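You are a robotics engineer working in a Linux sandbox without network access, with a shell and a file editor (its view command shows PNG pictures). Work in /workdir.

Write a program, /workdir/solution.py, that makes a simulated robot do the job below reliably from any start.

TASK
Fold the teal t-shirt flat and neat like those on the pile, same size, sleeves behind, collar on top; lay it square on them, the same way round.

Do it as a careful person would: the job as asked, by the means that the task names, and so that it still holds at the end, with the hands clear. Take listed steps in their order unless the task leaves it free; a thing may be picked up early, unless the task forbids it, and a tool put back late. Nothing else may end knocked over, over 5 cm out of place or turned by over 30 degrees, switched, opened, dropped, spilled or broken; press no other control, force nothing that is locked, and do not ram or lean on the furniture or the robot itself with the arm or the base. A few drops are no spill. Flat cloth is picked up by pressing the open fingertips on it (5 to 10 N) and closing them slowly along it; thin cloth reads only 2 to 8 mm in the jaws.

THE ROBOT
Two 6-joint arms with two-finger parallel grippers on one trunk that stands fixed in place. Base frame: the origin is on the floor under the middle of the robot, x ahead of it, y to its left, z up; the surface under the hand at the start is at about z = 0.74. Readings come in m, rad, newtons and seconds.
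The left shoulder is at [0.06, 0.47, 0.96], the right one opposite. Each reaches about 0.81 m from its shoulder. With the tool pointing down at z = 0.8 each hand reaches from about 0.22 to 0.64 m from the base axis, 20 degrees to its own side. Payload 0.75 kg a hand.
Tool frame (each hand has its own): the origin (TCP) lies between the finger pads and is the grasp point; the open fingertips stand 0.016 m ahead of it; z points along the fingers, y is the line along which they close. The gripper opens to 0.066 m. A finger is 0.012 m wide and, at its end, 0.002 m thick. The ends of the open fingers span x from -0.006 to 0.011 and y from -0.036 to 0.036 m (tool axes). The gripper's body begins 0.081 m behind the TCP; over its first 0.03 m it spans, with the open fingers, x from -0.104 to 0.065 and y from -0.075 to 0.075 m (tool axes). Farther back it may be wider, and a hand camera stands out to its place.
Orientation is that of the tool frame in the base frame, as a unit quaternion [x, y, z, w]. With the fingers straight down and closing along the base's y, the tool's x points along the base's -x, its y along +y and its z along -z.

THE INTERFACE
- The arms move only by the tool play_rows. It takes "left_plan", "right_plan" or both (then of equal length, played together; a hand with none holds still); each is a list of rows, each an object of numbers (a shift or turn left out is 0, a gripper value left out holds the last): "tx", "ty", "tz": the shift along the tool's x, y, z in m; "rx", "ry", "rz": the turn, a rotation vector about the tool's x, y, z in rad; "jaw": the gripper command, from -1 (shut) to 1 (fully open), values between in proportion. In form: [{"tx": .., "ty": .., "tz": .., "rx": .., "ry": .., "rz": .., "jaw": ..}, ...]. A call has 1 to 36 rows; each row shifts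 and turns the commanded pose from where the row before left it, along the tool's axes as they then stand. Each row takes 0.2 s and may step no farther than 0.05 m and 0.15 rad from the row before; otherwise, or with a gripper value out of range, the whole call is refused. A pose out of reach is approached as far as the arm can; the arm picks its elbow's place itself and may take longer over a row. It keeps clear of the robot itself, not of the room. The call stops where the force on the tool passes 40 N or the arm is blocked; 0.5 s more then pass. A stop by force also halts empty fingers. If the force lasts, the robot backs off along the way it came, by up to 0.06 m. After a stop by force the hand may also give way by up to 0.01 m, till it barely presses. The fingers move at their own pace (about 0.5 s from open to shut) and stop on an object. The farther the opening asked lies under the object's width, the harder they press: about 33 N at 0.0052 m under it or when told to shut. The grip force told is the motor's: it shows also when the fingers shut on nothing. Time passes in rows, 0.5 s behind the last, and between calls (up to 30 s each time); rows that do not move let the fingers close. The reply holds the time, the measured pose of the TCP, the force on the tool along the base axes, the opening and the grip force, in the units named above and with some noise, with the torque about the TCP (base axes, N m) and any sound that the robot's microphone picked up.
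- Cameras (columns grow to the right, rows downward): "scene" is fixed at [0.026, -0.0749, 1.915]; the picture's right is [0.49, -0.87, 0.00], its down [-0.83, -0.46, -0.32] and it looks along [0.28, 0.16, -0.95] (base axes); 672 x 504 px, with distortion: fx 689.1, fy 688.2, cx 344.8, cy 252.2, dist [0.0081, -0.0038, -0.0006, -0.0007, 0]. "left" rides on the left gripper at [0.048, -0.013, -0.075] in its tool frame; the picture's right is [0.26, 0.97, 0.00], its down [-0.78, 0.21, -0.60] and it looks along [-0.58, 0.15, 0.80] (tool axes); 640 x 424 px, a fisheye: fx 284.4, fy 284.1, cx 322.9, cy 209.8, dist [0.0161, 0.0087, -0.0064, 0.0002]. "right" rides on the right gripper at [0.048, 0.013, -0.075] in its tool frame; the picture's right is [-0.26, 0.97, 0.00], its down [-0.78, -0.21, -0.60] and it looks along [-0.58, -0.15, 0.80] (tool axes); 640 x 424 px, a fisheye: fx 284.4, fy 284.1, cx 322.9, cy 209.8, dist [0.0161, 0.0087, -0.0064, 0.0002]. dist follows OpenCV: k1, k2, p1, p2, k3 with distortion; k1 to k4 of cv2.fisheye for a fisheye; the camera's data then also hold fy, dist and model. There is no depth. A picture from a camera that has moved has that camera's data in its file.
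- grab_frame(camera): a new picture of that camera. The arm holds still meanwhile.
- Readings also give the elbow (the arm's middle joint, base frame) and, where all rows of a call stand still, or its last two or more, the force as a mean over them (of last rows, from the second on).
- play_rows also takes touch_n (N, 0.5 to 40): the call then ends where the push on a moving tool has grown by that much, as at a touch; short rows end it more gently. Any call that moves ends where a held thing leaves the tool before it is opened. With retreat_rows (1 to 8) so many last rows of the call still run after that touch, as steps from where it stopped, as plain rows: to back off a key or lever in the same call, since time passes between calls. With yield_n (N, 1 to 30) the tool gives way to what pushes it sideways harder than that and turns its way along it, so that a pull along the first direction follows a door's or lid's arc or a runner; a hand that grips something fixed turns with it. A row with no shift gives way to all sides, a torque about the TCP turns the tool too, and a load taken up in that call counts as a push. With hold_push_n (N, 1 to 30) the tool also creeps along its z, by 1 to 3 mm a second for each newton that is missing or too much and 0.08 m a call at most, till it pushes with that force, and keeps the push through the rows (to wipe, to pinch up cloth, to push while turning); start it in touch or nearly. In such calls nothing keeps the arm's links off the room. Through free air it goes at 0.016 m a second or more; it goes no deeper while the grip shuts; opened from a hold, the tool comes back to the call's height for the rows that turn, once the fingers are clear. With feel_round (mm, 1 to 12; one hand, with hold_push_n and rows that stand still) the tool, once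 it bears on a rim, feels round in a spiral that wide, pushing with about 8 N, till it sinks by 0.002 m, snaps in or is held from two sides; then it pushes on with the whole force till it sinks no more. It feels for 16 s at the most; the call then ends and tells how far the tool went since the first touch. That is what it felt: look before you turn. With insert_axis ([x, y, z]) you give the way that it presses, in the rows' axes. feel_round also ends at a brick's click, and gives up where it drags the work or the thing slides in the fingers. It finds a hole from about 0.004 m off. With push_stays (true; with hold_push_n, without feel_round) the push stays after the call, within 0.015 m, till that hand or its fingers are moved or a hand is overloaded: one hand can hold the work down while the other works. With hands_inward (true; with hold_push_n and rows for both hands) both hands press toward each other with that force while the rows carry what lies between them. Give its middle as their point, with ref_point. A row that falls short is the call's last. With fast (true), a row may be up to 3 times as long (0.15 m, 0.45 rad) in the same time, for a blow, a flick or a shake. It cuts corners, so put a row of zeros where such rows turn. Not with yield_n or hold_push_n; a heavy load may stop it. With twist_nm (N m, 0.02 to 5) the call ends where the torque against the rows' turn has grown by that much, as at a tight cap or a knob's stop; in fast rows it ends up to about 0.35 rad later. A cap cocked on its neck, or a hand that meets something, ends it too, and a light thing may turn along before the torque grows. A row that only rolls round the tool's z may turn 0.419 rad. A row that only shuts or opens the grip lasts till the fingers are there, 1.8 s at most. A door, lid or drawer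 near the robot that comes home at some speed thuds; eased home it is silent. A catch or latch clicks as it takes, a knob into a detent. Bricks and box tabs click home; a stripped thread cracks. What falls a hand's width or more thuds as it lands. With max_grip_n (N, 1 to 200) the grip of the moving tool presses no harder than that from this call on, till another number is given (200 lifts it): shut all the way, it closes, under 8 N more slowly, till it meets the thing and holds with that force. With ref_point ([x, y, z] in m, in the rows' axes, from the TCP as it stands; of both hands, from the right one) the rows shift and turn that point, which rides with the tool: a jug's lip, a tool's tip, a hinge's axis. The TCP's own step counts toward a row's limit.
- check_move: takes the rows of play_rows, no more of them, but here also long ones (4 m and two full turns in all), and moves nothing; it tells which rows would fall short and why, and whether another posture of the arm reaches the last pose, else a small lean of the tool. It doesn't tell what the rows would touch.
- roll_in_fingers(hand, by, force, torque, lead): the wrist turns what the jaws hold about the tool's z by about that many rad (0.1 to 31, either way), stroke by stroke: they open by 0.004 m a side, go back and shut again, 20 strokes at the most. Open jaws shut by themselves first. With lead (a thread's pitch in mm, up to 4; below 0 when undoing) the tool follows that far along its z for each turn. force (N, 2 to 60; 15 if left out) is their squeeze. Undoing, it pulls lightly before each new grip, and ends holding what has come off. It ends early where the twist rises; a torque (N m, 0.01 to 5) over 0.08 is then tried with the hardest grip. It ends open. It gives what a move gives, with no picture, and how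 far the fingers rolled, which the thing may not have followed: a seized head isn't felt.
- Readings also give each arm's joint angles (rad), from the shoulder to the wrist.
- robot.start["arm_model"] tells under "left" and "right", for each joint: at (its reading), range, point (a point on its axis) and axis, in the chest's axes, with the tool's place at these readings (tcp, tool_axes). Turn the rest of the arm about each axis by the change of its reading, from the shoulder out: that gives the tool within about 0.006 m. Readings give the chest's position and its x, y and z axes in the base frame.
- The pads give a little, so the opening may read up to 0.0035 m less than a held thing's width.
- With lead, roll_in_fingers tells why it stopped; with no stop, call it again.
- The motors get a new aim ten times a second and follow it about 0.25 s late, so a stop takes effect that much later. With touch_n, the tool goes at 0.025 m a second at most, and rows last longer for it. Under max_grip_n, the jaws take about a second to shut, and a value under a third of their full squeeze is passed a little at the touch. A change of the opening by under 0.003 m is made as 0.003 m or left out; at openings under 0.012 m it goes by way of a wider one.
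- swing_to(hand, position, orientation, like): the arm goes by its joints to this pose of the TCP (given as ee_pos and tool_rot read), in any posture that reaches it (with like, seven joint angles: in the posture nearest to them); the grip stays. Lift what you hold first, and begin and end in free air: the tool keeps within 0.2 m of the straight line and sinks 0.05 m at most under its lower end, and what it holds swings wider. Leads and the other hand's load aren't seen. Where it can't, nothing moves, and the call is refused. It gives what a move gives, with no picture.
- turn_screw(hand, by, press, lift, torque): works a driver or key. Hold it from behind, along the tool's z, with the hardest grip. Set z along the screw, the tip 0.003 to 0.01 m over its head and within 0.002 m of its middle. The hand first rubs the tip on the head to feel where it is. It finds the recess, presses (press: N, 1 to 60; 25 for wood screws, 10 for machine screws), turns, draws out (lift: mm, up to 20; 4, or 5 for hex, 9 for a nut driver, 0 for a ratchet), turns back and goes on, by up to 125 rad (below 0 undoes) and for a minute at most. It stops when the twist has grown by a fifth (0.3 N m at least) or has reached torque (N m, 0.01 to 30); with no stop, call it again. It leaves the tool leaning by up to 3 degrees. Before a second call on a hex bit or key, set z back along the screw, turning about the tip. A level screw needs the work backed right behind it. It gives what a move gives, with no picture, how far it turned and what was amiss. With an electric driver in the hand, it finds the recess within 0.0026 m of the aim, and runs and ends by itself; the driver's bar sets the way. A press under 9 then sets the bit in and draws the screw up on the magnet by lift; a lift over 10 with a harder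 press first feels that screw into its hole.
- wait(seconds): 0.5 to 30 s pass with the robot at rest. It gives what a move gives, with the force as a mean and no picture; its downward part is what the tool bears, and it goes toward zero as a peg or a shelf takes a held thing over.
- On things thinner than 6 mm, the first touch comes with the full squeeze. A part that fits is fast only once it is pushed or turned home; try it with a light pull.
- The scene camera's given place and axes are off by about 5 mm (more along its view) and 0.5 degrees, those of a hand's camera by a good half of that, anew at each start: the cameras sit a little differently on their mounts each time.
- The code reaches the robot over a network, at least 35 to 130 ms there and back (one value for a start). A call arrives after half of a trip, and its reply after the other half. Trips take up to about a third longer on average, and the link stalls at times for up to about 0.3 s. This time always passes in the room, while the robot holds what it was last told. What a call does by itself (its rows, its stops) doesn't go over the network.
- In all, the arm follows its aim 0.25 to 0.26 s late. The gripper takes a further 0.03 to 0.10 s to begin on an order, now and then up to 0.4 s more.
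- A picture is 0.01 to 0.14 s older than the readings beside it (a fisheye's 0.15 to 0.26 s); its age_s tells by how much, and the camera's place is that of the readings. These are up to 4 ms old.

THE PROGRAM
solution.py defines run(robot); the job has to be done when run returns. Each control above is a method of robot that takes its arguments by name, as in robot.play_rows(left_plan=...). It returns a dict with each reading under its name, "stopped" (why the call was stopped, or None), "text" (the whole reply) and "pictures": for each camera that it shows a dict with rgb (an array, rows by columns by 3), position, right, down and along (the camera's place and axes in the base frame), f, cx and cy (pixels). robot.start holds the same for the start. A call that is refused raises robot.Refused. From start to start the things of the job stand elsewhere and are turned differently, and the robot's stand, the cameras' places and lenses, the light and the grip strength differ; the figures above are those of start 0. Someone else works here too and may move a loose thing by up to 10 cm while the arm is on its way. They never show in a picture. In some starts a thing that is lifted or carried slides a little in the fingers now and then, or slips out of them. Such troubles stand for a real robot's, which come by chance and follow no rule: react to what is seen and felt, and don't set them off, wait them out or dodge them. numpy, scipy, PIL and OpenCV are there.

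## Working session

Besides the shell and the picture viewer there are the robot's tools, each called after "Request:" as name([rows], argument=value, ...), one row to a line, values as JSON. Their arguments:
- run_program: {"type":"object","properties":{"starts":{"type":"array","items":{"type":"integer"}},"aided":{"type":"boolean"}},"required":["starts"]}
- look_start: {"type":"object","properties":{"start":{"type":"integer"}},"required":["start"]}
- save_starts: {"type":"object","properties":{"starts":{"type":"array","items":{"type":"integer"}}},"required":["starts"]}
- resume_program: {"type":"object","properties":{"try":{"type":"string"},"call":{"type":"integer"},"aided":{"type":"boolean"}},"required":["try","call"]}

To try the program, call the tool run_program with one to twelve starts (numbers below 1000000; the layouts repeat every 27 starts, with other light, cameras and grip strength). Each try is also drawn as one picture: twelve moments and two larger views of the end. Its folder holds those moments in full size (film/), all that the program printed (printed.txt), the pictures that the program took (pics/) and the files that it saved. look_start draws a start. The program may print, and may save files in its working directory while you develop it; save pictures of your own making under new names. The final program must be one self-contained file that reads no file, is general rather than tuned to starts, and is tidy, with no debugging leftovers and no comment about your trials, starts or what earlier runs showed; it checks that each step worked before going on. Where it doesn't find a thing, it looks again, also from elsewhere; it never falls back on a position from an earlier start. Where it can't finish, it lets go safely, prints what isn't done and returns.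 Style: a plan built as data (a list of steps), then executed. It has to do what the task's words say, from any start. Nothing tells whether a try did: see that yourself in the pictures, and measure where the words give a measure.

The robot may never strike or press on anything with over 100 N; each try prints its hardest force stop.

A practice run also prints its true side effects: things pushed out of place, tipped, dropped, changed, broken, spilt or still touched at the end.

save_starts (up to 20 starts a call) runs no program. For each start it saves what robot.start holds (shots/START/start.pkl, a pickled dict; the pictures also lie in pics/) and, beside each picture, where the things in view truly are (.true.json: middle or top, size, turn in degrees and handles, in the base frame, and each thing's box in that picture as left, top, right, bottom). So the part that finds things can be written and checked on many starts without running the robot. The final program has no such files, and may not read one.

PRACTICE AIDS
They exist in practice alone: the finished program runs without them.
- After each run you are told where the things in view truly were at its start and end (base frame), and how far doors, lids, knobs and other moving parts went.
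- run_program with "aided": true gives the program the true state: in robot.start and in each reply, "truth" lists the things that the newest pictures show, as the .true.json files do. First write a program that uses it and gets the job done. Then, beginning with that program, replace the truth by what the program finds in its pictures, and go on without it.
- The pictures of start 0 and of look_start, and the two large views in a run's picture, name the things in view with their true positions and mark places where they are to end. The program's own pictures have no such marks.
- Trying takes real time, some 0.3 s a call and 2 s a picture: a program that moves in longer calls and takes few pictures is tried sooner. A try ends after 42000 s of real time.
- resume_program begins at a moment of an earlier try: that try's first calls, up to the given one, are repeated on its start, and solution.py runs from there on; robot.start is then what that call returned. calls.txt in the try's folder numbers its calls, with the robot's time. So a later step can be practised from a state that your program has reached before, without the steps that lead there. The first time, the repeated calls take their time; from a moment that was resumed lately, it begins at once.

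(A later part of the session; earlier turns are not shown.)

```bash
cd /workdir/runs && cut -c1-190 036_start18/log.txt | grep -v -E "^(look|up|   TRU|SNAP|aim)" | sed -n 1,70p; python3 ../dev/vm.py 4 crop=0.27,0.72,-0.12,0.13 z=0.76 w=280 $(ls 036_start18/v*_look_left.pkl | sed 's/$/:o/') $(ls 036_start18/v*_look_right.pkl | tail -1 | sed 's/$/:o/')
```

```text
===== half 0 {}
over     t=203/3 l xy=[0.417 0.018] h=89.5 a=[ 1.  0. -0.] d=[-2.4 -0.3  1.5] F=[-5.8, 8.4, 0.2] w=65.5 g=0
hover 147 150 155 [-6.2  0.3]
over     t=205/6 l xy=[0.419 0.019] h=36.5 a=[1. 0. 0.] d=[-0.8  0.1 -0.5] F=[0.5, -1.5, 1.7] w=65.5 g=0
down     t=207/15 l xy=[0.42  0.019] h=3.0 a=[1. 0. 0.] d=[ 1.   0.8 -0. ] F=[1.7, -1.3, 12.2] w=65.5 g=0
down     t=208/23 l xy=[0.42  0.019] h=3.0 a=[1. 0. 0.] d=[1.  0.8 0. ] F=[0.3, -0.7, 12.9] w=65.5 g=0
shove    t=210/34 l xy=[0.38  0.005] h=3.9 a=[1. 0. 0.] d=[11.8  5.3  0.9] F=[6.4, -6.7, 3.8] w=65.5 g=0
shove    t=212/50 l xy=[ 0.371 -0.   ] h=5.9 a=[ 0.  0. -0.] d=[ 2.7 -0.5  2.9] F=[-5.9, 7.9, 1.9] w=65.5 g=0
found (0.252,-0.014,0.7) [ 83.  93.  64.  54. -10.] 366 406 stray 0
over     t=229/68 l xy=[0.574 0.105] h=74.9 a=[-67.  10. -30.] d=[ 2.4  0.8 -0.6] F=[-6.8, 3.5, 0.9] w=65.5 g=0
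over     t=229/68 r xy=[ 0.566 -0.085] h=71.4 a=[69. 11. 36.] d=[-5.2  4.9  1. ] F=[-6.3, -3.8, 1.9] w=65.9 g=0
hover 145 131 191 [-4.2 -3.3]
over     t=233/72 l xy=[0.577 0.08 ] h=30.9 a=[-67.  10. -29.] d=[-1.   1.6 -1.5] F=[-8.0, 5.1, 1.9] w=47.7 g=0
over     t=233/72 r xy=[ 0.578 -0.061] h=29.3 a=[69. 11. 35.] d=[ 0.3  1.5 -1.2] F=[-7.7, -4.0, 3.2] w=47.7 g=0
down     t=235/81 l xy=[0.583 0.064] h=1.6 a=[-67.  10. -28.] d=[-0.8  1.4 -1.4] F=[-4.8, 3.7, 6.6] w=47.7 g=0
down     t=235/81 r xy=[ 0.587 -0.048] h=0.8 a=[68. 11. 34.] d=[ 2.6 -4.4 -2.2] F=[-6.6, -5.0, 9.8] w=47.7 g=0
down     t=236/88 l xy=[0.584 0.063] h=1.2 a=[-67.  10. -28.] d=[ 0.7  0.3 -0.4] F=[-1.0, 1.1, 7.8] w=47.7 g=0
down     t=236/88 r xy=[ 0.587 -0.047] h=1.3 a=[68. 11. 34.] d=[ 3.5 -3.9  0.5] F=[-8.3, -5.0, 9.5] w=48.1 g=0
close    t=238/106 l xy=[0.562 0.056] h=2.9 a=[-67.  10. -28.] d=[6.  5.2 2.1] F=[10.0, -4.8, 1.1] w=3.0 g=4
close    t=238/106 r xy=[ 0.565 -0.042] h=3.0 a=[68. 12. 34.] d=[ 9.6 -9.7  3. ] F=[7.4, 2.9, 3.4] w=3.0 g=9
lift     t=240/125 l xy=[0.562 0.058] h=154.4 a=[-81.   9. -29.] d=[-1.5 -1.3 -0.6] F=[0.2, -0.3, -3.4] w=3.0 g=4
lift     t=240/125 r xy=[ 0.565 -0.048] h=151.5 a=[82.  8. 29.] d=[-0.2 -2.7 -3.5] F=[2.1, 1.9, -2.6] w=2.6 g=8
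follow (0.331,-0.007,1.4) (0.332,-0.013,0.7) 141 147
PROBE lift (6,-15,15) (9,40,18) (203,-28,119) (210,57,111) (244,6,160) top 172
lay      t=247/180 l xy=[0.357 0.051] h=45.0 a=[-110.   32.  -27.] d=[ 3.8 -1.3  3. ] F=[1.0, 0.4, 2.2] w=3.0 g=4
lay      t=247/180 r xy=[ 0.36  -0.051] h=45.9 a=[113.  31.  29.] d=[4.5 0.4 3.9] F=[0.8, -0.7, 0.2] w=2.6 g=8
open     t=249/192 l xy=[0.329 0.063] h=39.8 a=[-110.   32.  -27.] d=[ 4.  -0.7 -2.2] F=[2.8, -3.9, -4.6] w=29.6 g=0
open     t=249/192 r xy=[ 0.333 -0.064] h=39.7 a=[113.  31.  28.] d=[ 4.7 -0.5 -2.3] F=[2.6, 4.0, -4.2] w=30.3 g=0
found (0.675,0.003,-178.5) [ 60.  68.  80.  97. 183.] 232 270 stray 0
PROBE half (339,15,13) (336,-36,15) (299,5,8) (258,1,5) (340,-5,13) top 40
===== round 0 {}
over     t=269/210 l xy=[0.405 0.008] h=89.7 a=[-203.    1.   -0.] d=[ 0.  -1.5  1.7] F=[-6.1, 8.5, 0.6] w=65.5 g=0
hover 113 109 156 [-5.3 -1.3]
over     t=272/214 l xy=[0.405 0.011] h=37.3 a=[-203.    0.    0.] d=[-0.2  1.3  0.3] F=[0.6, -0.8, 2.1] w=65.5 g=0
down     t=274/236 l xy=[0.406 0.008] h=6.2 a=[-203.    0.   -1.] d=[ 0.7 -1.1  3.2] F=[-0.4, 0.6, 17.0] w=65.5 g=0
down     t=275/246 l xy=[0.406 0.008] h=6.5 a=[-203.    0.   -1.] d=[ 0.7 -1.   3.5] F=[-4.0, 5.4, 15.7] w=65.5 g=0
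shove    t=283/330 l xy=[0.452 0.08 ] h=9.8 a=[-48.  -0.  -0.] d=[1.9 0.3 6.8] F=[-5.1, 4.4, 3.8] w=65.5 g=0
shove    t=286/369 l xy=[0.6   0.009] h=6.7 a=[-25.  42. -20.] d=[ 0.3 -1.2  3.7] F=[-1.3, -0.9, 12.7] w=65.5 g=0
shove    t=288/385 l xy=[0.601 0.008] h=7.8 a=[-25.  42. -20.] d=[ 1.  -1.9  4.8] F=[-6.3, 5.7, 6.9] w=65.5 g=0
found (0.338,0.043,-3.3) [ 58.  71.  72.  97. 178.] 123 198 stray 1
PROBE round (331,15,11) (325,-38,13) (288,4,6) (243,2,5) (329,-4,9) top 35
===== fetch 0 {}
pile     t=304/407 r xy=[ 0.279 -0.325] h=217.3 a=[0. 1. 1.] d=[ 1.5 -0.5 -2.7] F=[-2.9, -2.7, -2.5] w=65.9 g=0
pile     t=304/407 l xy=[0.321 0.441] h=195.0 a=[-30.  -0.  -1.] d=[ 1.1  0.5 -5. ] F=[4.0, -0.4, 0.0] w=65.5 g=0
pile     t=309/410 r xy=[ 0.313 -0.376] h=220.9 a=[70.  1.  0.] d=[ 1.2 -1.8  0.9] F=[-2.9, -1.3, -1.6] w=65.9 g=0
pile     t=309/410 l xy=[0.321 0.441] h=194.5 a=[-30.  -1.  -1.] d=[ 0.5  1.5 -5.5] F=[3.3, -0.3, 0.2] w=65.5 g=0
folded (0.329,-0.324,7.3)
goal (0.376,0.029,-3.3)
over     t=312/413 r xy=[ 0.329 -0.326] h=123.6 a=[17. -0.  0.] d=[ 0.7 -1.7 -1.4] F=[-1.3, -0.6, 2.2] w=65.9 g=0
disc [-0.035  0.009]
over     t=315/415 r xy=[ 0.331 -0.323] h=70.7 a=[17.  0.  0.] d=[2.5 1.7 1.7] F=[1.0, 0.3, 3.2] w=65.9 g=0
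down     t=317/417 r xy=[ 0.328 -0.323] h=38.8 a=[17.  0.  0.] d=[-0.3  1.2  3.8] F=[0.8, 0.7, 0.9] w=65.9 g=0
     | stopped in row 8 (right hand): the force on the tool passed its limit at 40 N (the readings are from after the stop); the commanded pose is now the measured one
TROUBLE a move was cut short
down     t=318/419 r xy=[ 0.328 -0.323] h=42.2 a=[17. -0. -0.] d=[ 0.  -0.1 -0.6] F=[0.6, 0.5, -4.4] w=65.9 g=0
down     t=318/420 r xy=[ 0.329 -0.323] h=42.9 a=[17. -0. -0.] d=[1.2 0.5 0.1] F=[0.2, 0.0, -4.1] w=65.9 g=0
```

View /workdir/pics/m.png

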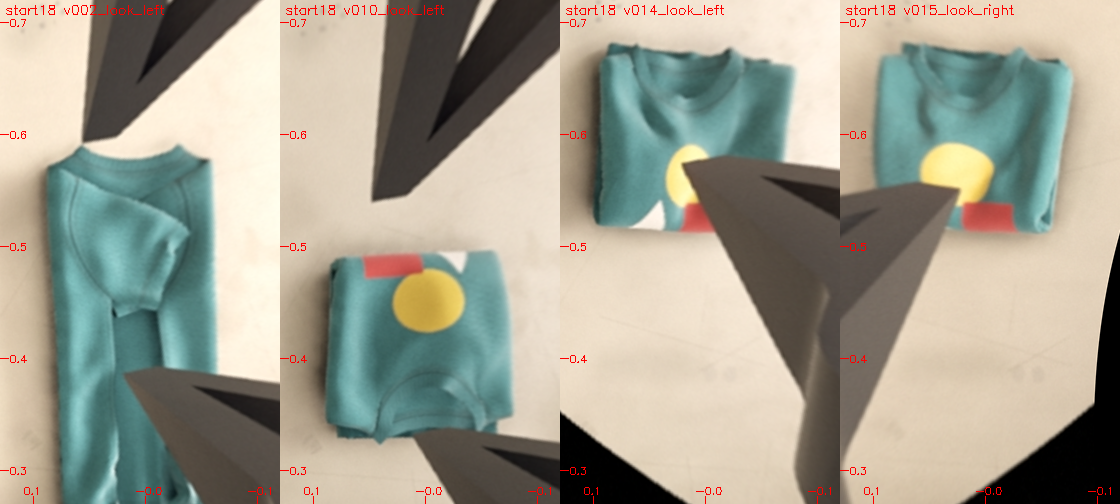

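```bash
cd /workdir/dev && wc -l core.py rig.py job.py devlib.py && cat job.py
```

```text
  250 core.py
  342 rig.py
  460 job.py
   90 devlib.py
 1142 total


# ---------------------------------------------------------------- the job

HALF_WIDTH = 0.075      # from the shirt's middle line to the fold of a side
HALF_FOLD = 0.185       # from the hem to the fold across the shirt
LENGTH = SHIRT[:, 0].max()
HEM_X = 0.305           # the hem lies here while the sides are folded,
NEAR_HEM_X = 0.25       # and here when the shoulders are taken
PACKET_X = 0.6          # the middle of the folded shirt lies here while the pile is before it
ROOM = 0.3              # the folding needs the table this far to each side
CUFF_GRIP, CORNER_GRIP, SHOULDER_GRIP = (0.2605, 0.197), (0.016, 0.1185), 0.313
# Looks at the open shirt that calibrate the arms: place on the shirt, height, heading, tilt.
SURVEY = ([((0.12, 0.06), 0.24, 0, 0), ((0.24, 0.08), 0.22, -80, 0)],
          [((0.26, 0.16), 0.10, 0, 0), ((0.33, 0.05), 0.10, -35, 30), ((0.27, 0.15), 0.12, -130, 0),
           ((0.06, 0.10), 0.12, -90, 0), ((0.02, -0.09), 0.09, -60, 25), ((0.2, 0.15), 0.14, 40, 0)])


class Job:
    """What is known of the shirt and the pile, and the steps that work on them."""

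    def __init__(self, robot):
        self.rig = Rig(robot)
        self.shirt = None       # its numbers, as shirt_shape takes them
        self.aim = None         # the numbers that the present step is to give it
        self.pile = None        # frame of the pile's top shirt
        self.home = None        # where the pile lay before it was first moved
        self.laid = None        # frame of the shirt in that of the pile, once it lies on it
        self.pile_hand = None   # the hand on the pile's side

    @property
    def frame(self):
        return Frame(*self.shirt[:3])

    def width_at(self, u):
        return {h: np.interp(u, (0, 0.335), self.shirt[WIDTHS[h]]) for h in HANDS}

    def middle(self):
        """The frame in the middle of the shirt, once its sides are folded."""
        u = (self.shirt[BEGIN] + LENGTH) / 2
        width = self.width_at(u)
        return Frame(*self.frame.to_base((u, (width["left"] - width["right"]) / 2)), self.frame.heading)

    # ---- seeing

    def off_pile(self, points):
        return outside_by(self.pile.to_base(FOLDED), points)[0]

    def shirt_edges(self, views):
        """Points on the table where these pictures show an edge of cloth that is not the pile's."""
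        flat, high = edge_points(views), edge_points(views, base=PILE_EDGE)
        u, v = self.frame.to_own(flat).T
        doubled = (u < 0.33) & (np.where(v > 0, *(self.shirt[WIDTHS[h]][0] for h in HANDS)) < 0.2)
        points = np.where(doubled[:, None], edge_points(views, 0.022 if self.shirt[BEGIN] > 0 else 0.012), flat)
        return points[(np.minimum(self.off_pile(flat), self.off_pile(high)) > 0.015) & (np.hypot(u - 0.18, v) < 0.42)]

    def shift_at(self, spot, points, radius, leeway):
        """How far the outline around a spot lies from its measured place, and how many points say so."""
        outline = shirt_shape(self.shirt) - spot
        shift, met = fit_shape(lambda n: Frame(*(spot + n[:2]), n[2]).to_base(outline), np.zeros(3),
                               (leeway, leeway, 0.03), points[np.linalg.norm(points - spot, axis=1) < radius], radius / 4)
        return shift[:2], met.sum()

    def follow(self, expected, leeway, lying):
        """While the hands hold the shirt, find its place from the part that lies flat."""
        self.rig.trim(HANDS)
        self.shirt[:3] = expected.numbers()
        points = self.shirt_edges([self.rig.look(camera) for camera in ("scene", *HANDS)])
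        points = points[lying(*expected.to_own(points).T)]
        self.shirt[:3], met = fit_shape(lambda n: shirt_shape(np.r_[n, self.shirt[3:]]), self.shirt[:3], leeway, points)
        say('follow', show(self.frame), show(expected), met.sum(), len(points))  # DEV
        return self.frame

    def measure(self, *shapes):
        """Look at the shirt from both sides and from above, and fit the best of the shapes it may have."""
        tag('look')  # DEV
        self.shirt = shapes[0].copy()
        middle = self.frame.to_base((max(0.2, (self.shirt[BEGIN] + LENGTH) / 2), 0))
        views = [self.rig.view_from(h, middle + (0, SIDE[h] * 0.07), 0.22, -SIDE[h] * 80 * DEG) for h in HANDS]
        self.rig.park()
        points = self.shirt_edges(views + [self.rig.look("scene")])
        shifts = [(0, 0), (0.07, 0), (-0.07, 0), (0, 0.07), (0, -0.07)]
        self.shirt, met = fit_shirt([shape + np.r_[shift, np.zeros(6)] for shape in shapes for shift in shifts], points)
        stray = np.sum(outside_by(shirt_shape(self.shirt), points)[0] > 0.025)
        say('found', show(self.frame), (self.shirt[3:] * 1000).round(0), met.sum(), len(points), 'stray', stray)  # DEV
        if met.sum() < 50 or stray > 0.15 * met.sum():
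            raise Trouble("the shirt does not have the shape it should have")

    def find_folded(self, near, top):
        """The frame of the folded shirt that lies on top around a place."""
        tag('pile')  # DEV
        for heading, aside in ((70, 0), (-70, -0.1), (40, 0.1)):
            views = [self.rig.view_from(self.pile_hand, near + (0, aside), top + 0.18, a * DEG) for a in (0, heading)]
            found = fit_folded(views, near, TABLE + top)
            if found is not None:
                say('folded', show(found))  # DEV
                return found
        raise Trouble("the pile was not found")

    def find_pile(self, near):
        if self.laid is None:
            self.pile = self.find_folded(near, PILE_HEIGHT)
        else:
            shirt = self.find_folded(near, STACK_HEIGHT)
            heading = shirt.heading - self.laid.heading
            self.pile = Frame(*Frame(*shirt.origin, heading).to_base(-self.laid.origin), heading)

    # ---- touching

    def go(self, goals, speed=0.15):
        if not self.rig.move(goals, speed):
            raise Trouble("a move was cut short")

    def hover(self, goals):
        """Bring the open hands over their goals and take their pictures."""
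        tag('over')  # DEV
        self.go({h: changed(drawn_back(p, 0.085), opening=FULL_OPENING) for h, p in goals.items()})
        views = [self.rig.look(h) for h in goals]
        self.rig.trim(goals)
        return views

    def hover_over_shirt(self, goals):
        """Hover, and see that the shirt still lies where it was measured; gives its edges."""
        points = self.shirt_edges(self.hover(goals))
        shift, met = self.shift_at(np.mean([p[XY] for p in goals.values()], 0), points, 0.25, 0.03)
        still = np.sum(np.abs(outside_by(shirt_shape(self.shirt), points)[0]) < 0.008)
        say('hover', still, met, len(points), (shift * 1000).round(1))  # DEV
        if still < max(12, 0.7 * met):
            raise Trouble("the shirt is not where it was")
        return points

    def press(self, goals, force):
        rig = self.rig
        self.go({h: drawn_back(p, 0.034) for h, p in goals.items()}, 0.1)
        rig.trim(goals)
        tag('down')  # DEV
        self.go({h: [p, changed(p, push=force)] for h, p in goals.items()}, 0.03)
        self.go({h: changed(rig.at[h], height=min(rig.at[h][Z], rig.measured(h)[Z])) for h in goals}, 0.03)

    def shove(self, paths, force):
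        """Press at the first pose of each path and slide what lies there along the rest."""
        rig = self.rig
        self.press({h: path[0] for h, path in paths.items()}, force)
        tag('shove')  # DEV
        self.go({h: [changed(p, height=rig.at[h][Z], push=force) for p in path[1:]] for h, path in paths.items()}, 0.07)
        self.go({h: [changed(rig.at[h], xy=2 * rig.at[h][XY] - rig.measured(h)[XY])] * 3 + [changed(rig.at[h], push=0)]
                 for h in paths}, 0.04)
        self.withdraw(paths)

    def pinch(self, grips, force, thickness, tilt=0.0, roll=3 * DEG, lead=0.0):
        """Take edges of the shirt: one fingertip presses on it and the other slides in from the table.
        Each grip is: the place on the cloth, the way out over the edge, the hand's heading, its opening."""
        rig = self.rig

        def hand_pose(hand, inner):
            _, out, heading, opening = grips[hand]
            lean = unit(heading) * tilt - unit(out) * roll
            return rig.leaned(hand, pose(inner + unit(out) * opening / 2, thickness, heading, lean, opening), heading, 0.015)

        inner = {h: grip[0] for h, grip in grips.items()}
        points = self.hover_over_shirt({h: hand_pose(h, inner[h]) for h in grips})
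        for hand, spot in inner.items():
            inner[hand] = spot + self.shift_at(spot, points, 0.06, 0.003)[0]
            say('aim', hand, (self.frame.axes @ (inner[hand] - spot) * 1000).round(1))  # DEV
        self.press({h: hand_pose(h, inner[h]) for h in grips}, force)
        tag('close')  # DEV
        paths = {}
        for hand, (_, out, _, opening) in grips.items():
            wide = rig.at[hand]
            shut = changed(wide, xy=inner[hand] - unit(out) * lead, opening=0, height=wide[Z] - np.sin(roll) * opening / 2)
            paths[hand] = [wide + (shut - wide) * f for f in np.linspace(0, 1 - 0.013 / opening, 5)[1:]] + [shut] * 3
        rig.play(paths)
        peek(self, 'close', grips)  # DEV
        if not self.holding():
            raise Trouble("a hand did not get the cloth")

    def holding(self):
        return all(self.rig.width(hand) > 0.0006 for hand in HANDS)

    def carry(self, paths, speed, laying=False):
        """Carry the cloth with both hands. If it slips, the other hand finishes laying it or else takes it back."""
        rig = self.rig
        paths = {h: [rig.at[h]] + [rig.leaned(h, p, spare=0.015) for p in path] for h, path in paths.items()}
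        if rig.move({h: path[1:] for h, path in paths.items()}, speed) and self.holding():
            return
        reached = np.argmin([np.linalg.norm((p - rig.at["left"])[:3]) for p in paths["left"]])
        rig.move({h: path[reached:] if laying else path[reached::-1] for h, path in paths.items()}, speed)
        if not laying:
            raise Trouble("the cloth slipped from a hand")

    def release(self, ways, opening, rise):
        """Open the hands and stroke the edges that they held down flat, each along its own way."""
        rig, paths = self.rig, {}
        tag('open')  # DEV
        for hand, way in ways.items():
            held = rig.at[hand]
            opened = changed(held, xy=held[XY] + way / np.linalg.norm(way) * 0.01, opening=opening)
            stroked = changed(opened, xy=opened[XY] + way, height=held[Z] + rise)
            paths[hand] = [rig.leaned(hand, p, spare=0.01) for p in (opened, opened, stroked)]
        rig.move(paths, 0.05)
        self.withdraw(ways)

    def withdraw(self, hands):
        tag('up')  # DEV
        paths = {}
        for hand in hands:
            p = changed(self.rig.at[hand], push=0)
            lifted = [changed(p, xy=p[XY] - p[LEAN] * back, height=p[Z] + up) for back, up in ((0.01, 0.035), (0.04, 0.11))]
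            paths[hand] = [self.rig.leaned(hand, q, spare=0.01) for q in lifted]
        self.rig.move(paths)

    def let_go(self):
        """Open the hands where they are, and take them away."""
        rig = self.rig
        low = [h for h in HANDS if rig.at[h][OPENING] < 0.01 or rig.at[h][Z] < 0.08]
        if low:
            rig.move({h: changed(rig.at[h], push=0, height=rig.at[h][Z] + 0.004) for h in low})
            rig.move({h: changed(rig.at[h], opening=max(0.03, rig.at[h][OPENING])) for h in low})
            self.withdraw(low)
        rig.park()
        rig.trim(HANDS)

    def look_again(self):
        """Find out how things lie after a step went wrong."""
        if self.pile is not None:
            self.find_pile(self.pile.origin)
            if self.laid is None:
                self.measure(*[shape for shape in (self.shirt, self.aim) if shape is not None])

    def slide_shirt(self, spots, stops, headings, force):
        """Press on spots of the shirt and slide it so that its middle runs through these frames."""
        rig, start = self.rig, self.middle() if len(spots) == 1 else self.frame
        way = stages(start, stops)
        paths = {h: [pose(now.to_base(spot), 0.003, now.heading + headings[h]) for now in way] for h, spot in spots.items()}
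        paths = {h: [rig.leaned(h, p, p[HEADING]) for p in path] for h, path in paths.items()}
        self.aim = np.r_[stops[-1].to_base(start.to_own(self.shirt[:2])), stops[-1].heading, self.shirt[3:]]
        self.hover_over_shirt({h: path[0] for h, path in paths.items()})
        self.shove(paths, force)
        self.measure(self.aim)

    def slide_pile(self, stops, within):
        """Press on the middle of the pile and slide it through these frames, till it lies at the last."""
        rig, hand = self.rig, self.pile_hand
        top = PILE_HEIGHT if self.laid is None else STACK_HEIGHT
        for _ in range(3):
            if self.pile.lies_at(stops[-1], within, 4 * DEG):
                return
            way = stages(self.pile, stops[-1:] if self.pile.lies_at(stops[-1], 0.05, np.pi) else stops)
            path = [pose(now.origin, PILE_HEIGHT - 0.005 if self.laid is None else PILE_HEIGHT + 0.002,
                         now.heading - SIDE[hand] * 10 * DEG) for now in way]
            path = [rig.leaned(hand, p, p[HEADING]) for p in path]
            views = self.hover({hand: changed(path[0], height=top)})
            disc = patch_near(views, "yellow", self.pile.to_base(DISC), TABLE + top, 0.06, 2e-4)
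            say('disc', disc is not None and self.pile.to_own(disc))  # DEV
            if disc is None or np.linalg.norm(self.pile.to_own(disc) - DISC) > 0.035:
                raise Trouble("the pile is not where it was")
            self.home = self.home or self.pile
            self.shove({hand: path}, 6.0)
            self.pile = stops[-1]
            self.find_pile(stops[-1].origin)
            pprobe(self, 'pile')  # DEV
        if not self.pile.lies_at(stops[-1], 2 * within, 8 * DEG):
            raise Trouble("the pile does not slide into place")

    # ---- the steps

    def survey(self):
        """Find the open shirt, calibrate the arms and cameras on it, and find the pile."""
        rig = self.rig
        tag('survey')  # DEV
        rig.park()
        guesses = [np.r_[x, y, a, UNFOLDED] for x in (0.22, 0.32) for y in (-0.12, 0, 0.12) for a in (-0.2, 0.2)]
        views = [rig.look("scene")]
        shirt, met = fit_shirt(guesses, edge_points(views))
        if met.sum() < 60:
            views += [rig.view_from(h, (0.42, SIDE[h] * 0.1), 0.24, 0.0) for h in HANDS]
            shirt, met = fit_shirt(guesses, edge_points(views))
        if met.sum() < 60:
            raise Trouble("the open shirt was not found")
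        frame = Frame(*shirt[:3])
        for stage in SURVEY:
            for hand in HANDS:
                views += [rig.view_from(hand, frame.to_base((u, SIDE[hand] * v)), height,
                                        SIDE[hand] * heading * DEG, tilt * DEG)
                          for (u, v), height, heading, tilt in stage]
            rig.park()
            frame, miss = calibrate(rig, views, frame)
        self.shirt, around = np.r_[frame.numbers(), UNFOLDED], [rig.look(c) for c in ("scene", *HANDS)]
        moved = fit_shirt([self.shirt], edge_points(around[:1]))[0] - self.shirt
        say('calibrated', show(frame), miss, moved[:3])  # DEV
        if miss > 0.0015 or np.linalg.norm(moved[:2]) > 0.005:
            raise Trouble("the pictures of the shirt do not agree")
        near = other_cloth(around, self.shirt)
        if near is None:
            around += [rig.view_from(h, (0.55, SIDE[h] * 0.45), 0.24, 0.0) for h in HANDS]
            near = other_cloth(around, self.shirt)
        if near is None:
            raise Trouble("the pile was not found")
        self.pile_hand = "left" if near[1] > 0 else "right"
        self.find_pile(near)
        rig.park()

    def make_room(self):
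        """Slide the pile aside if it lies where the shirt is to be folded."""
        side = SIDE[self.pile_hand]
        lacking = ROOM - (side * self.pile.to_base(FOLDED)[:, 1]).min()
        if lacking > 0.012:
            self.slide_pile([Frame(*(self.pile.origin + (0, side * lacking)), self.pile.heading)], 0.012)
            self.rig.park()

    def straighten(self):
        """Slide the open shirt with both hands to where its sides can be taken."""
        goal = Frame(HEM_X, 0, 0)
        for _ in range(3):
            if self.frame.lies_at(goal, 0.014, 4 * DEG):
                return
            self.slide_shirt({h: (0.2, SIDE[h] * 0.095) for h in HANDS}, [goal],
                             {h: -SIDE[h] * 35 * DEG for h in HANDS}, 5.0)
        if not self.frame.lies_at(goal, 0.025, 7 * DEG):
            raise Trouble("the shirt does not slide into place")

    def fold_side(self, side, cuff_slack):
        """Take a cuff and the hem's corner, and fold that side over the shirt's back."""
        if self.width_at(0)[side] > 0.2:
            self.turn_side_over(side, cuff_slack)
        if np.abs(self.shirt[WIDTHS[side]] - HALF_WIDTH).max() > 0.025:
            raise Trouble(f"the {side} side is not folded to the pile's width")

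    def turn_side_over(self, side, cuff_slack):
        rig, frame, sign, cuff, corner = self.rig, self.frame, SIDE[side], side, OTHER[side]
        spots = {cuff: np.multiply(CUFF_GRIP, (1, sign)), corner: np.multiply(CORNER_GRIP, (1, sign))}
        headings = {cuff: -sign * 2 * DEG, corner: sign * 45 * DEG}
        openings, slack, arch = {cuff: 0.03, corner: 0.034}, {cuff: cuff_slack, corner: 0.007}, {cuff: 0.8, corner: 1.1}
        self.pinch({h: (frame.to_base(spots[h]), frame.heading + headings[h] + sign * np.pi / 2,
                        frame.heading + headings[h], openings[h]) for h in HANDS}, 6.0, 0.002, lead=-0.002)

        goal = Frame(HEM_X, sign * 0.035, 0)
        tag('drag')  # DEV
        self.carry({h: [changed(rig.at[h], xy=now.to_base(spots[h]), height=0.014, push=0, heading=now.heading + headings[h])
                        for now in stages(frame, [goal])] for h in HANDS}, 0.08)
        now = self.follow(goal, (0.01, 0.01, 0.05), lambda u, v: sign * v < 0.04)
        self.aim = self.shirt.copy()
        self.aim[WIDTHS[side]] = HALF_WIDTH

        arcs = {h: [] for h in HANDS}
        for hand in HANDS:
            start, (u, v), hinge = rig.at[hand], spots[hand], sign * (HALF_WIDTH + slack[hand])
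            for share in np.arange(1, 13) / 12:
                p = changed(start, xy=now.to_base((u, hinge + (v - hinge) * np.cos(np.pi * share))),
                            height=arch[hand] * abs(v - hinge) * np.sin(np.pi * share) + 0.012 + 0.004 * share,
                            lean=start[LEAN] * (1 - share))
                if hand == corner:
                    p[HEADING] -= sign * 70 * DEG * share
                    p[LEAN] += unit(now.heading + sign * 70 * DEG) * 35 * DEG * share
                arcs[hand].append(p)
        tag('arc')  # DEV
        self.carry({h: arc[:7] for h, arc in arcs.items()}, 0.12)
        self.carry({h: arc[7:] for h, arc in arcs.items()}, 0.12, laying=True)
        self.release({cuff: -sign * now.axes[1] * 0.02, corner: -sign * now.axes[1] * 0.001}, 0.022, 0.004)
        probe(self, 'open')  # DEV
        self.measure(self.aim)

    def fold_in_half(self, **more):
        """Take the shoulders with both hands and lay them on the hem."""
        for _ in range(2):
            if self.shirt[BEGIN] < 0 and not self.frame.lies_at(Frame(NEAR_HEM_X, self.frame.origin[1], 0), 0.015, 6 * DEG) \
                    or self.shirt[BEGIN] < 0 and abs(self.middle().origin[1]) > 0.015:
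                self.slide_shirt({OTHER[self.pile_hand]: (-0.055, 0)}, [Frame(NEAR_HEM_X + LENGTH / 2 - 0.005, 0, 0)],
                                 {h: 0.0 for h in HANDS}, 5.0)
        if self.shirt[BEGIN] < 0:
            self.turn_shoulders_over(**more)
        if abs(self.shirt[BEGIN] - HALF_FOLD) > 0.025:
            raise Trouble("the shirt is not folded to the pile's length")

    def turn_shoulders_over(self, inward=0.031, opening=0.048, lands=0.024, wipe=0.02, low=0.042, back=42, force=5.0,
                            lead=0.006, taut=0.003):
        rig, frame, width = self.rig, self.frame, self.width_at(0.33)
        splay, tilt, top = 22 * DEG, 30 * DEG, 0.155
        self.pinch({h: (frame.to_base((SHOULDER_GRIP, SIDE[h] * (width[h] - inward))), frame.heading + SIDE[h] * splay,
                        frame.heading + SIDE[h] * (splay - np.pi / 2), opening) for h in HANDS},
                   force, 0.003, tilt, 2 * DEG, lead)
        across = {h: frame.to_own(rig.measured(h)[XY])[1] + SIDE[h] * taut for h in HANDS}

        def held(hand, place, height, share):
            heading = place.heading + SIDE[hand] * (splay * (1 - 2 * share) - np.pi / 2)
            lean = unit(heading) * tilt + place.axes[0] * back * DEG * share ** 2
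            return pose(place.to_base((0, across[hand])), height, heading, lean, 0)

        above = Frame(*frame.to_base((SHOULDER_GRIP, 0)), frame.heading)
        tag('lift')  # DEV
        self.carry({h: [held(h, above, 0.015, 0), held(h, above, top, 0.3)] for h in HANDS}, 0.1)
        now = self.follow(Frame(*frame.to_base((0.08, 0)), frame.heading), (0.04, 0.005, 0.02),
                          lambda u, v: (u < 0.12) & (np.abs(v) < 0.14))
        probe(self, 'lift')  # DEV
        hem = self.width_at(0)
        goal = Frame(*now.to_base((lands, (hem["left"] - hem["right"] - width["left"] + width["right"]) / 2)), now.heading)
        self.aim = np.r_[goal.to_base((SHOULDER_GRIP, 0)), goal.heading + SIDE[self.pile_hand] * np.pi,
                         self.shirt[WIDTHS["right"]], self.shirt[WIDTHS["left"]], HALF_FOLD]
        tag('lay')  # DEV
        self.carry({h: [held(h, above.toward(goal, np.sin(a)), low + (top - low) * np.cos(a), 0.3 + 0.7 * np.sin(a))
                        for a in np.linspace(0, 90, 9)[1:] * DEG] for h in HANDS}, 0.1, laying=True)
        self.release({h: unit(now.heading + SIDE[h] * (np.pi - splay)) * wipe for h in HANDS}, 0.03, 0.0)
        self.measure(self.aim)
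        probe(self, 'half')  # DEV

    def turn_round(self):
        """Turn the folded shirt so that its collar lies away from the robot, and slide it out."""
        hand = OTHER[self.pile_hand]
        goal = Frame(PACKET_X, SIDE[hand] * 0.01, 0)
        for _ in range(3):
            if self.middle().lies_at(goal, 0.02, 7 * DEG):
                probe(self, 'round')  # DEV
                return
            heading = self.frame.heading
            turning = [Frame(0.45, SIDE[hand] * 0.08, a) for a in (heading, 0)] if abs(heading) > 30 * DEG else []
            self.slide_shirt({hand: (0, 0)}, turning + [goal], {hand: -SIDE[hand] * 25 * DEG}, 5.0)
        raise Trouble("the folded shirt does not slide into place")

    def fetch_pile(self, gap=0.055):
        """Draw the pile in line with the folded shirt, between it and the robot."""
        self.find_pile(self.pile.origin)
        shirt = self.middle()
        goal = Frame(*shirt.to_base((FOLDED[0, 0] - gap - (LENGTH - self.shirt[BEGIN]) / 2, 0)), shirt.heading)
        say('goal', show(goal))  # DEV
        self.slide_pile([Frame(goal.origin[0], self.pile.origin[1], goal.heading), goal], 0.012)
        self.rig.park()

    def lay_on_pile(self, inset=0.018, wipe=0.015, high=0.04, low=0.018, roll=5, apart=0.044, ahead=0.0, force=6.0, back=0):
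        """Take the fold with both hands and draw the shirt onto the pile."""
        pile, middle, tilt = self.pile, self.middle(), 16 * DEG
        grip = inset - (LENGTH - self.shirt[BEGIN]) / 2
        self.pinch({h: (middle.to_base((grip, SIDE[h] * apart)), middle.heading + np.pi,
                        middle.heading + SIDE[h] * np.pi / 2, inset + 0.016) for h in HANDS},
                   force, 0.004, -tilt, roll * DEG, 0.002)

        def held(hand, place, u, height, share):
            return pose(place.to_base((u, SIDE[hand] * apart)), height, place.heading + SIDE[hand] * np.pi / 2,
                        -SIDE[hand] * place.axes[1] * tilt + place.axes[0] * back * DEG * share, 0)

        tag('lift')  # DEV
        self.carry({h: [held(h, middle, grip, 0.02, 0), held(h, middle, grip - 0.01, PILE_HEIGHT + high, 1)] for h in HANDS}, 0.1)
        self.rig.trim(HANDS)
        tag('lay')  # DEV
        self.carry({h: [held(h, pile, u, PILE_HEIGHT + height, 1)
                        for u, height in ((0.03, high), (grip + ahead + 0.02, (high + low) / 2), (grip + ahead, low))]
                    for h in HANDS}, 0.08, laying=True)
        peek(self, 'lay', ('scene',))  # DEV
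        self.release({h: -pile.axes[0] * wipe for h in HANDS}, 0.026, 0.004)
        self.laid = Frame(0, 0, 0)
        shirt = self.find_folded(pile.origin, STACK_HEIGHT)
        self.laid = Frame(*pile.to_own(shirt.origin), shirt.heading - pile.heading)
        say('laid', show(self.laid))  # DEV
        pprobe(self, 'laid')  # DEV

    def return_pile(self):
        """Slide the pile back to where it lay."""
        if self.home is not None:
            self.slide_pile([Frame(self.pile.origin[0], self.home.origin[1], self.pile.heading), self.home], 0.01)
        tag('end'); [self.rig.view_from(self.pile_hand, self.pile.origin, 0.24, self.pile.heading + a * DEG) for a in (0, -70, 70)]; pprobe(self, 'laid')  # DEV
        self.rig.park()
```

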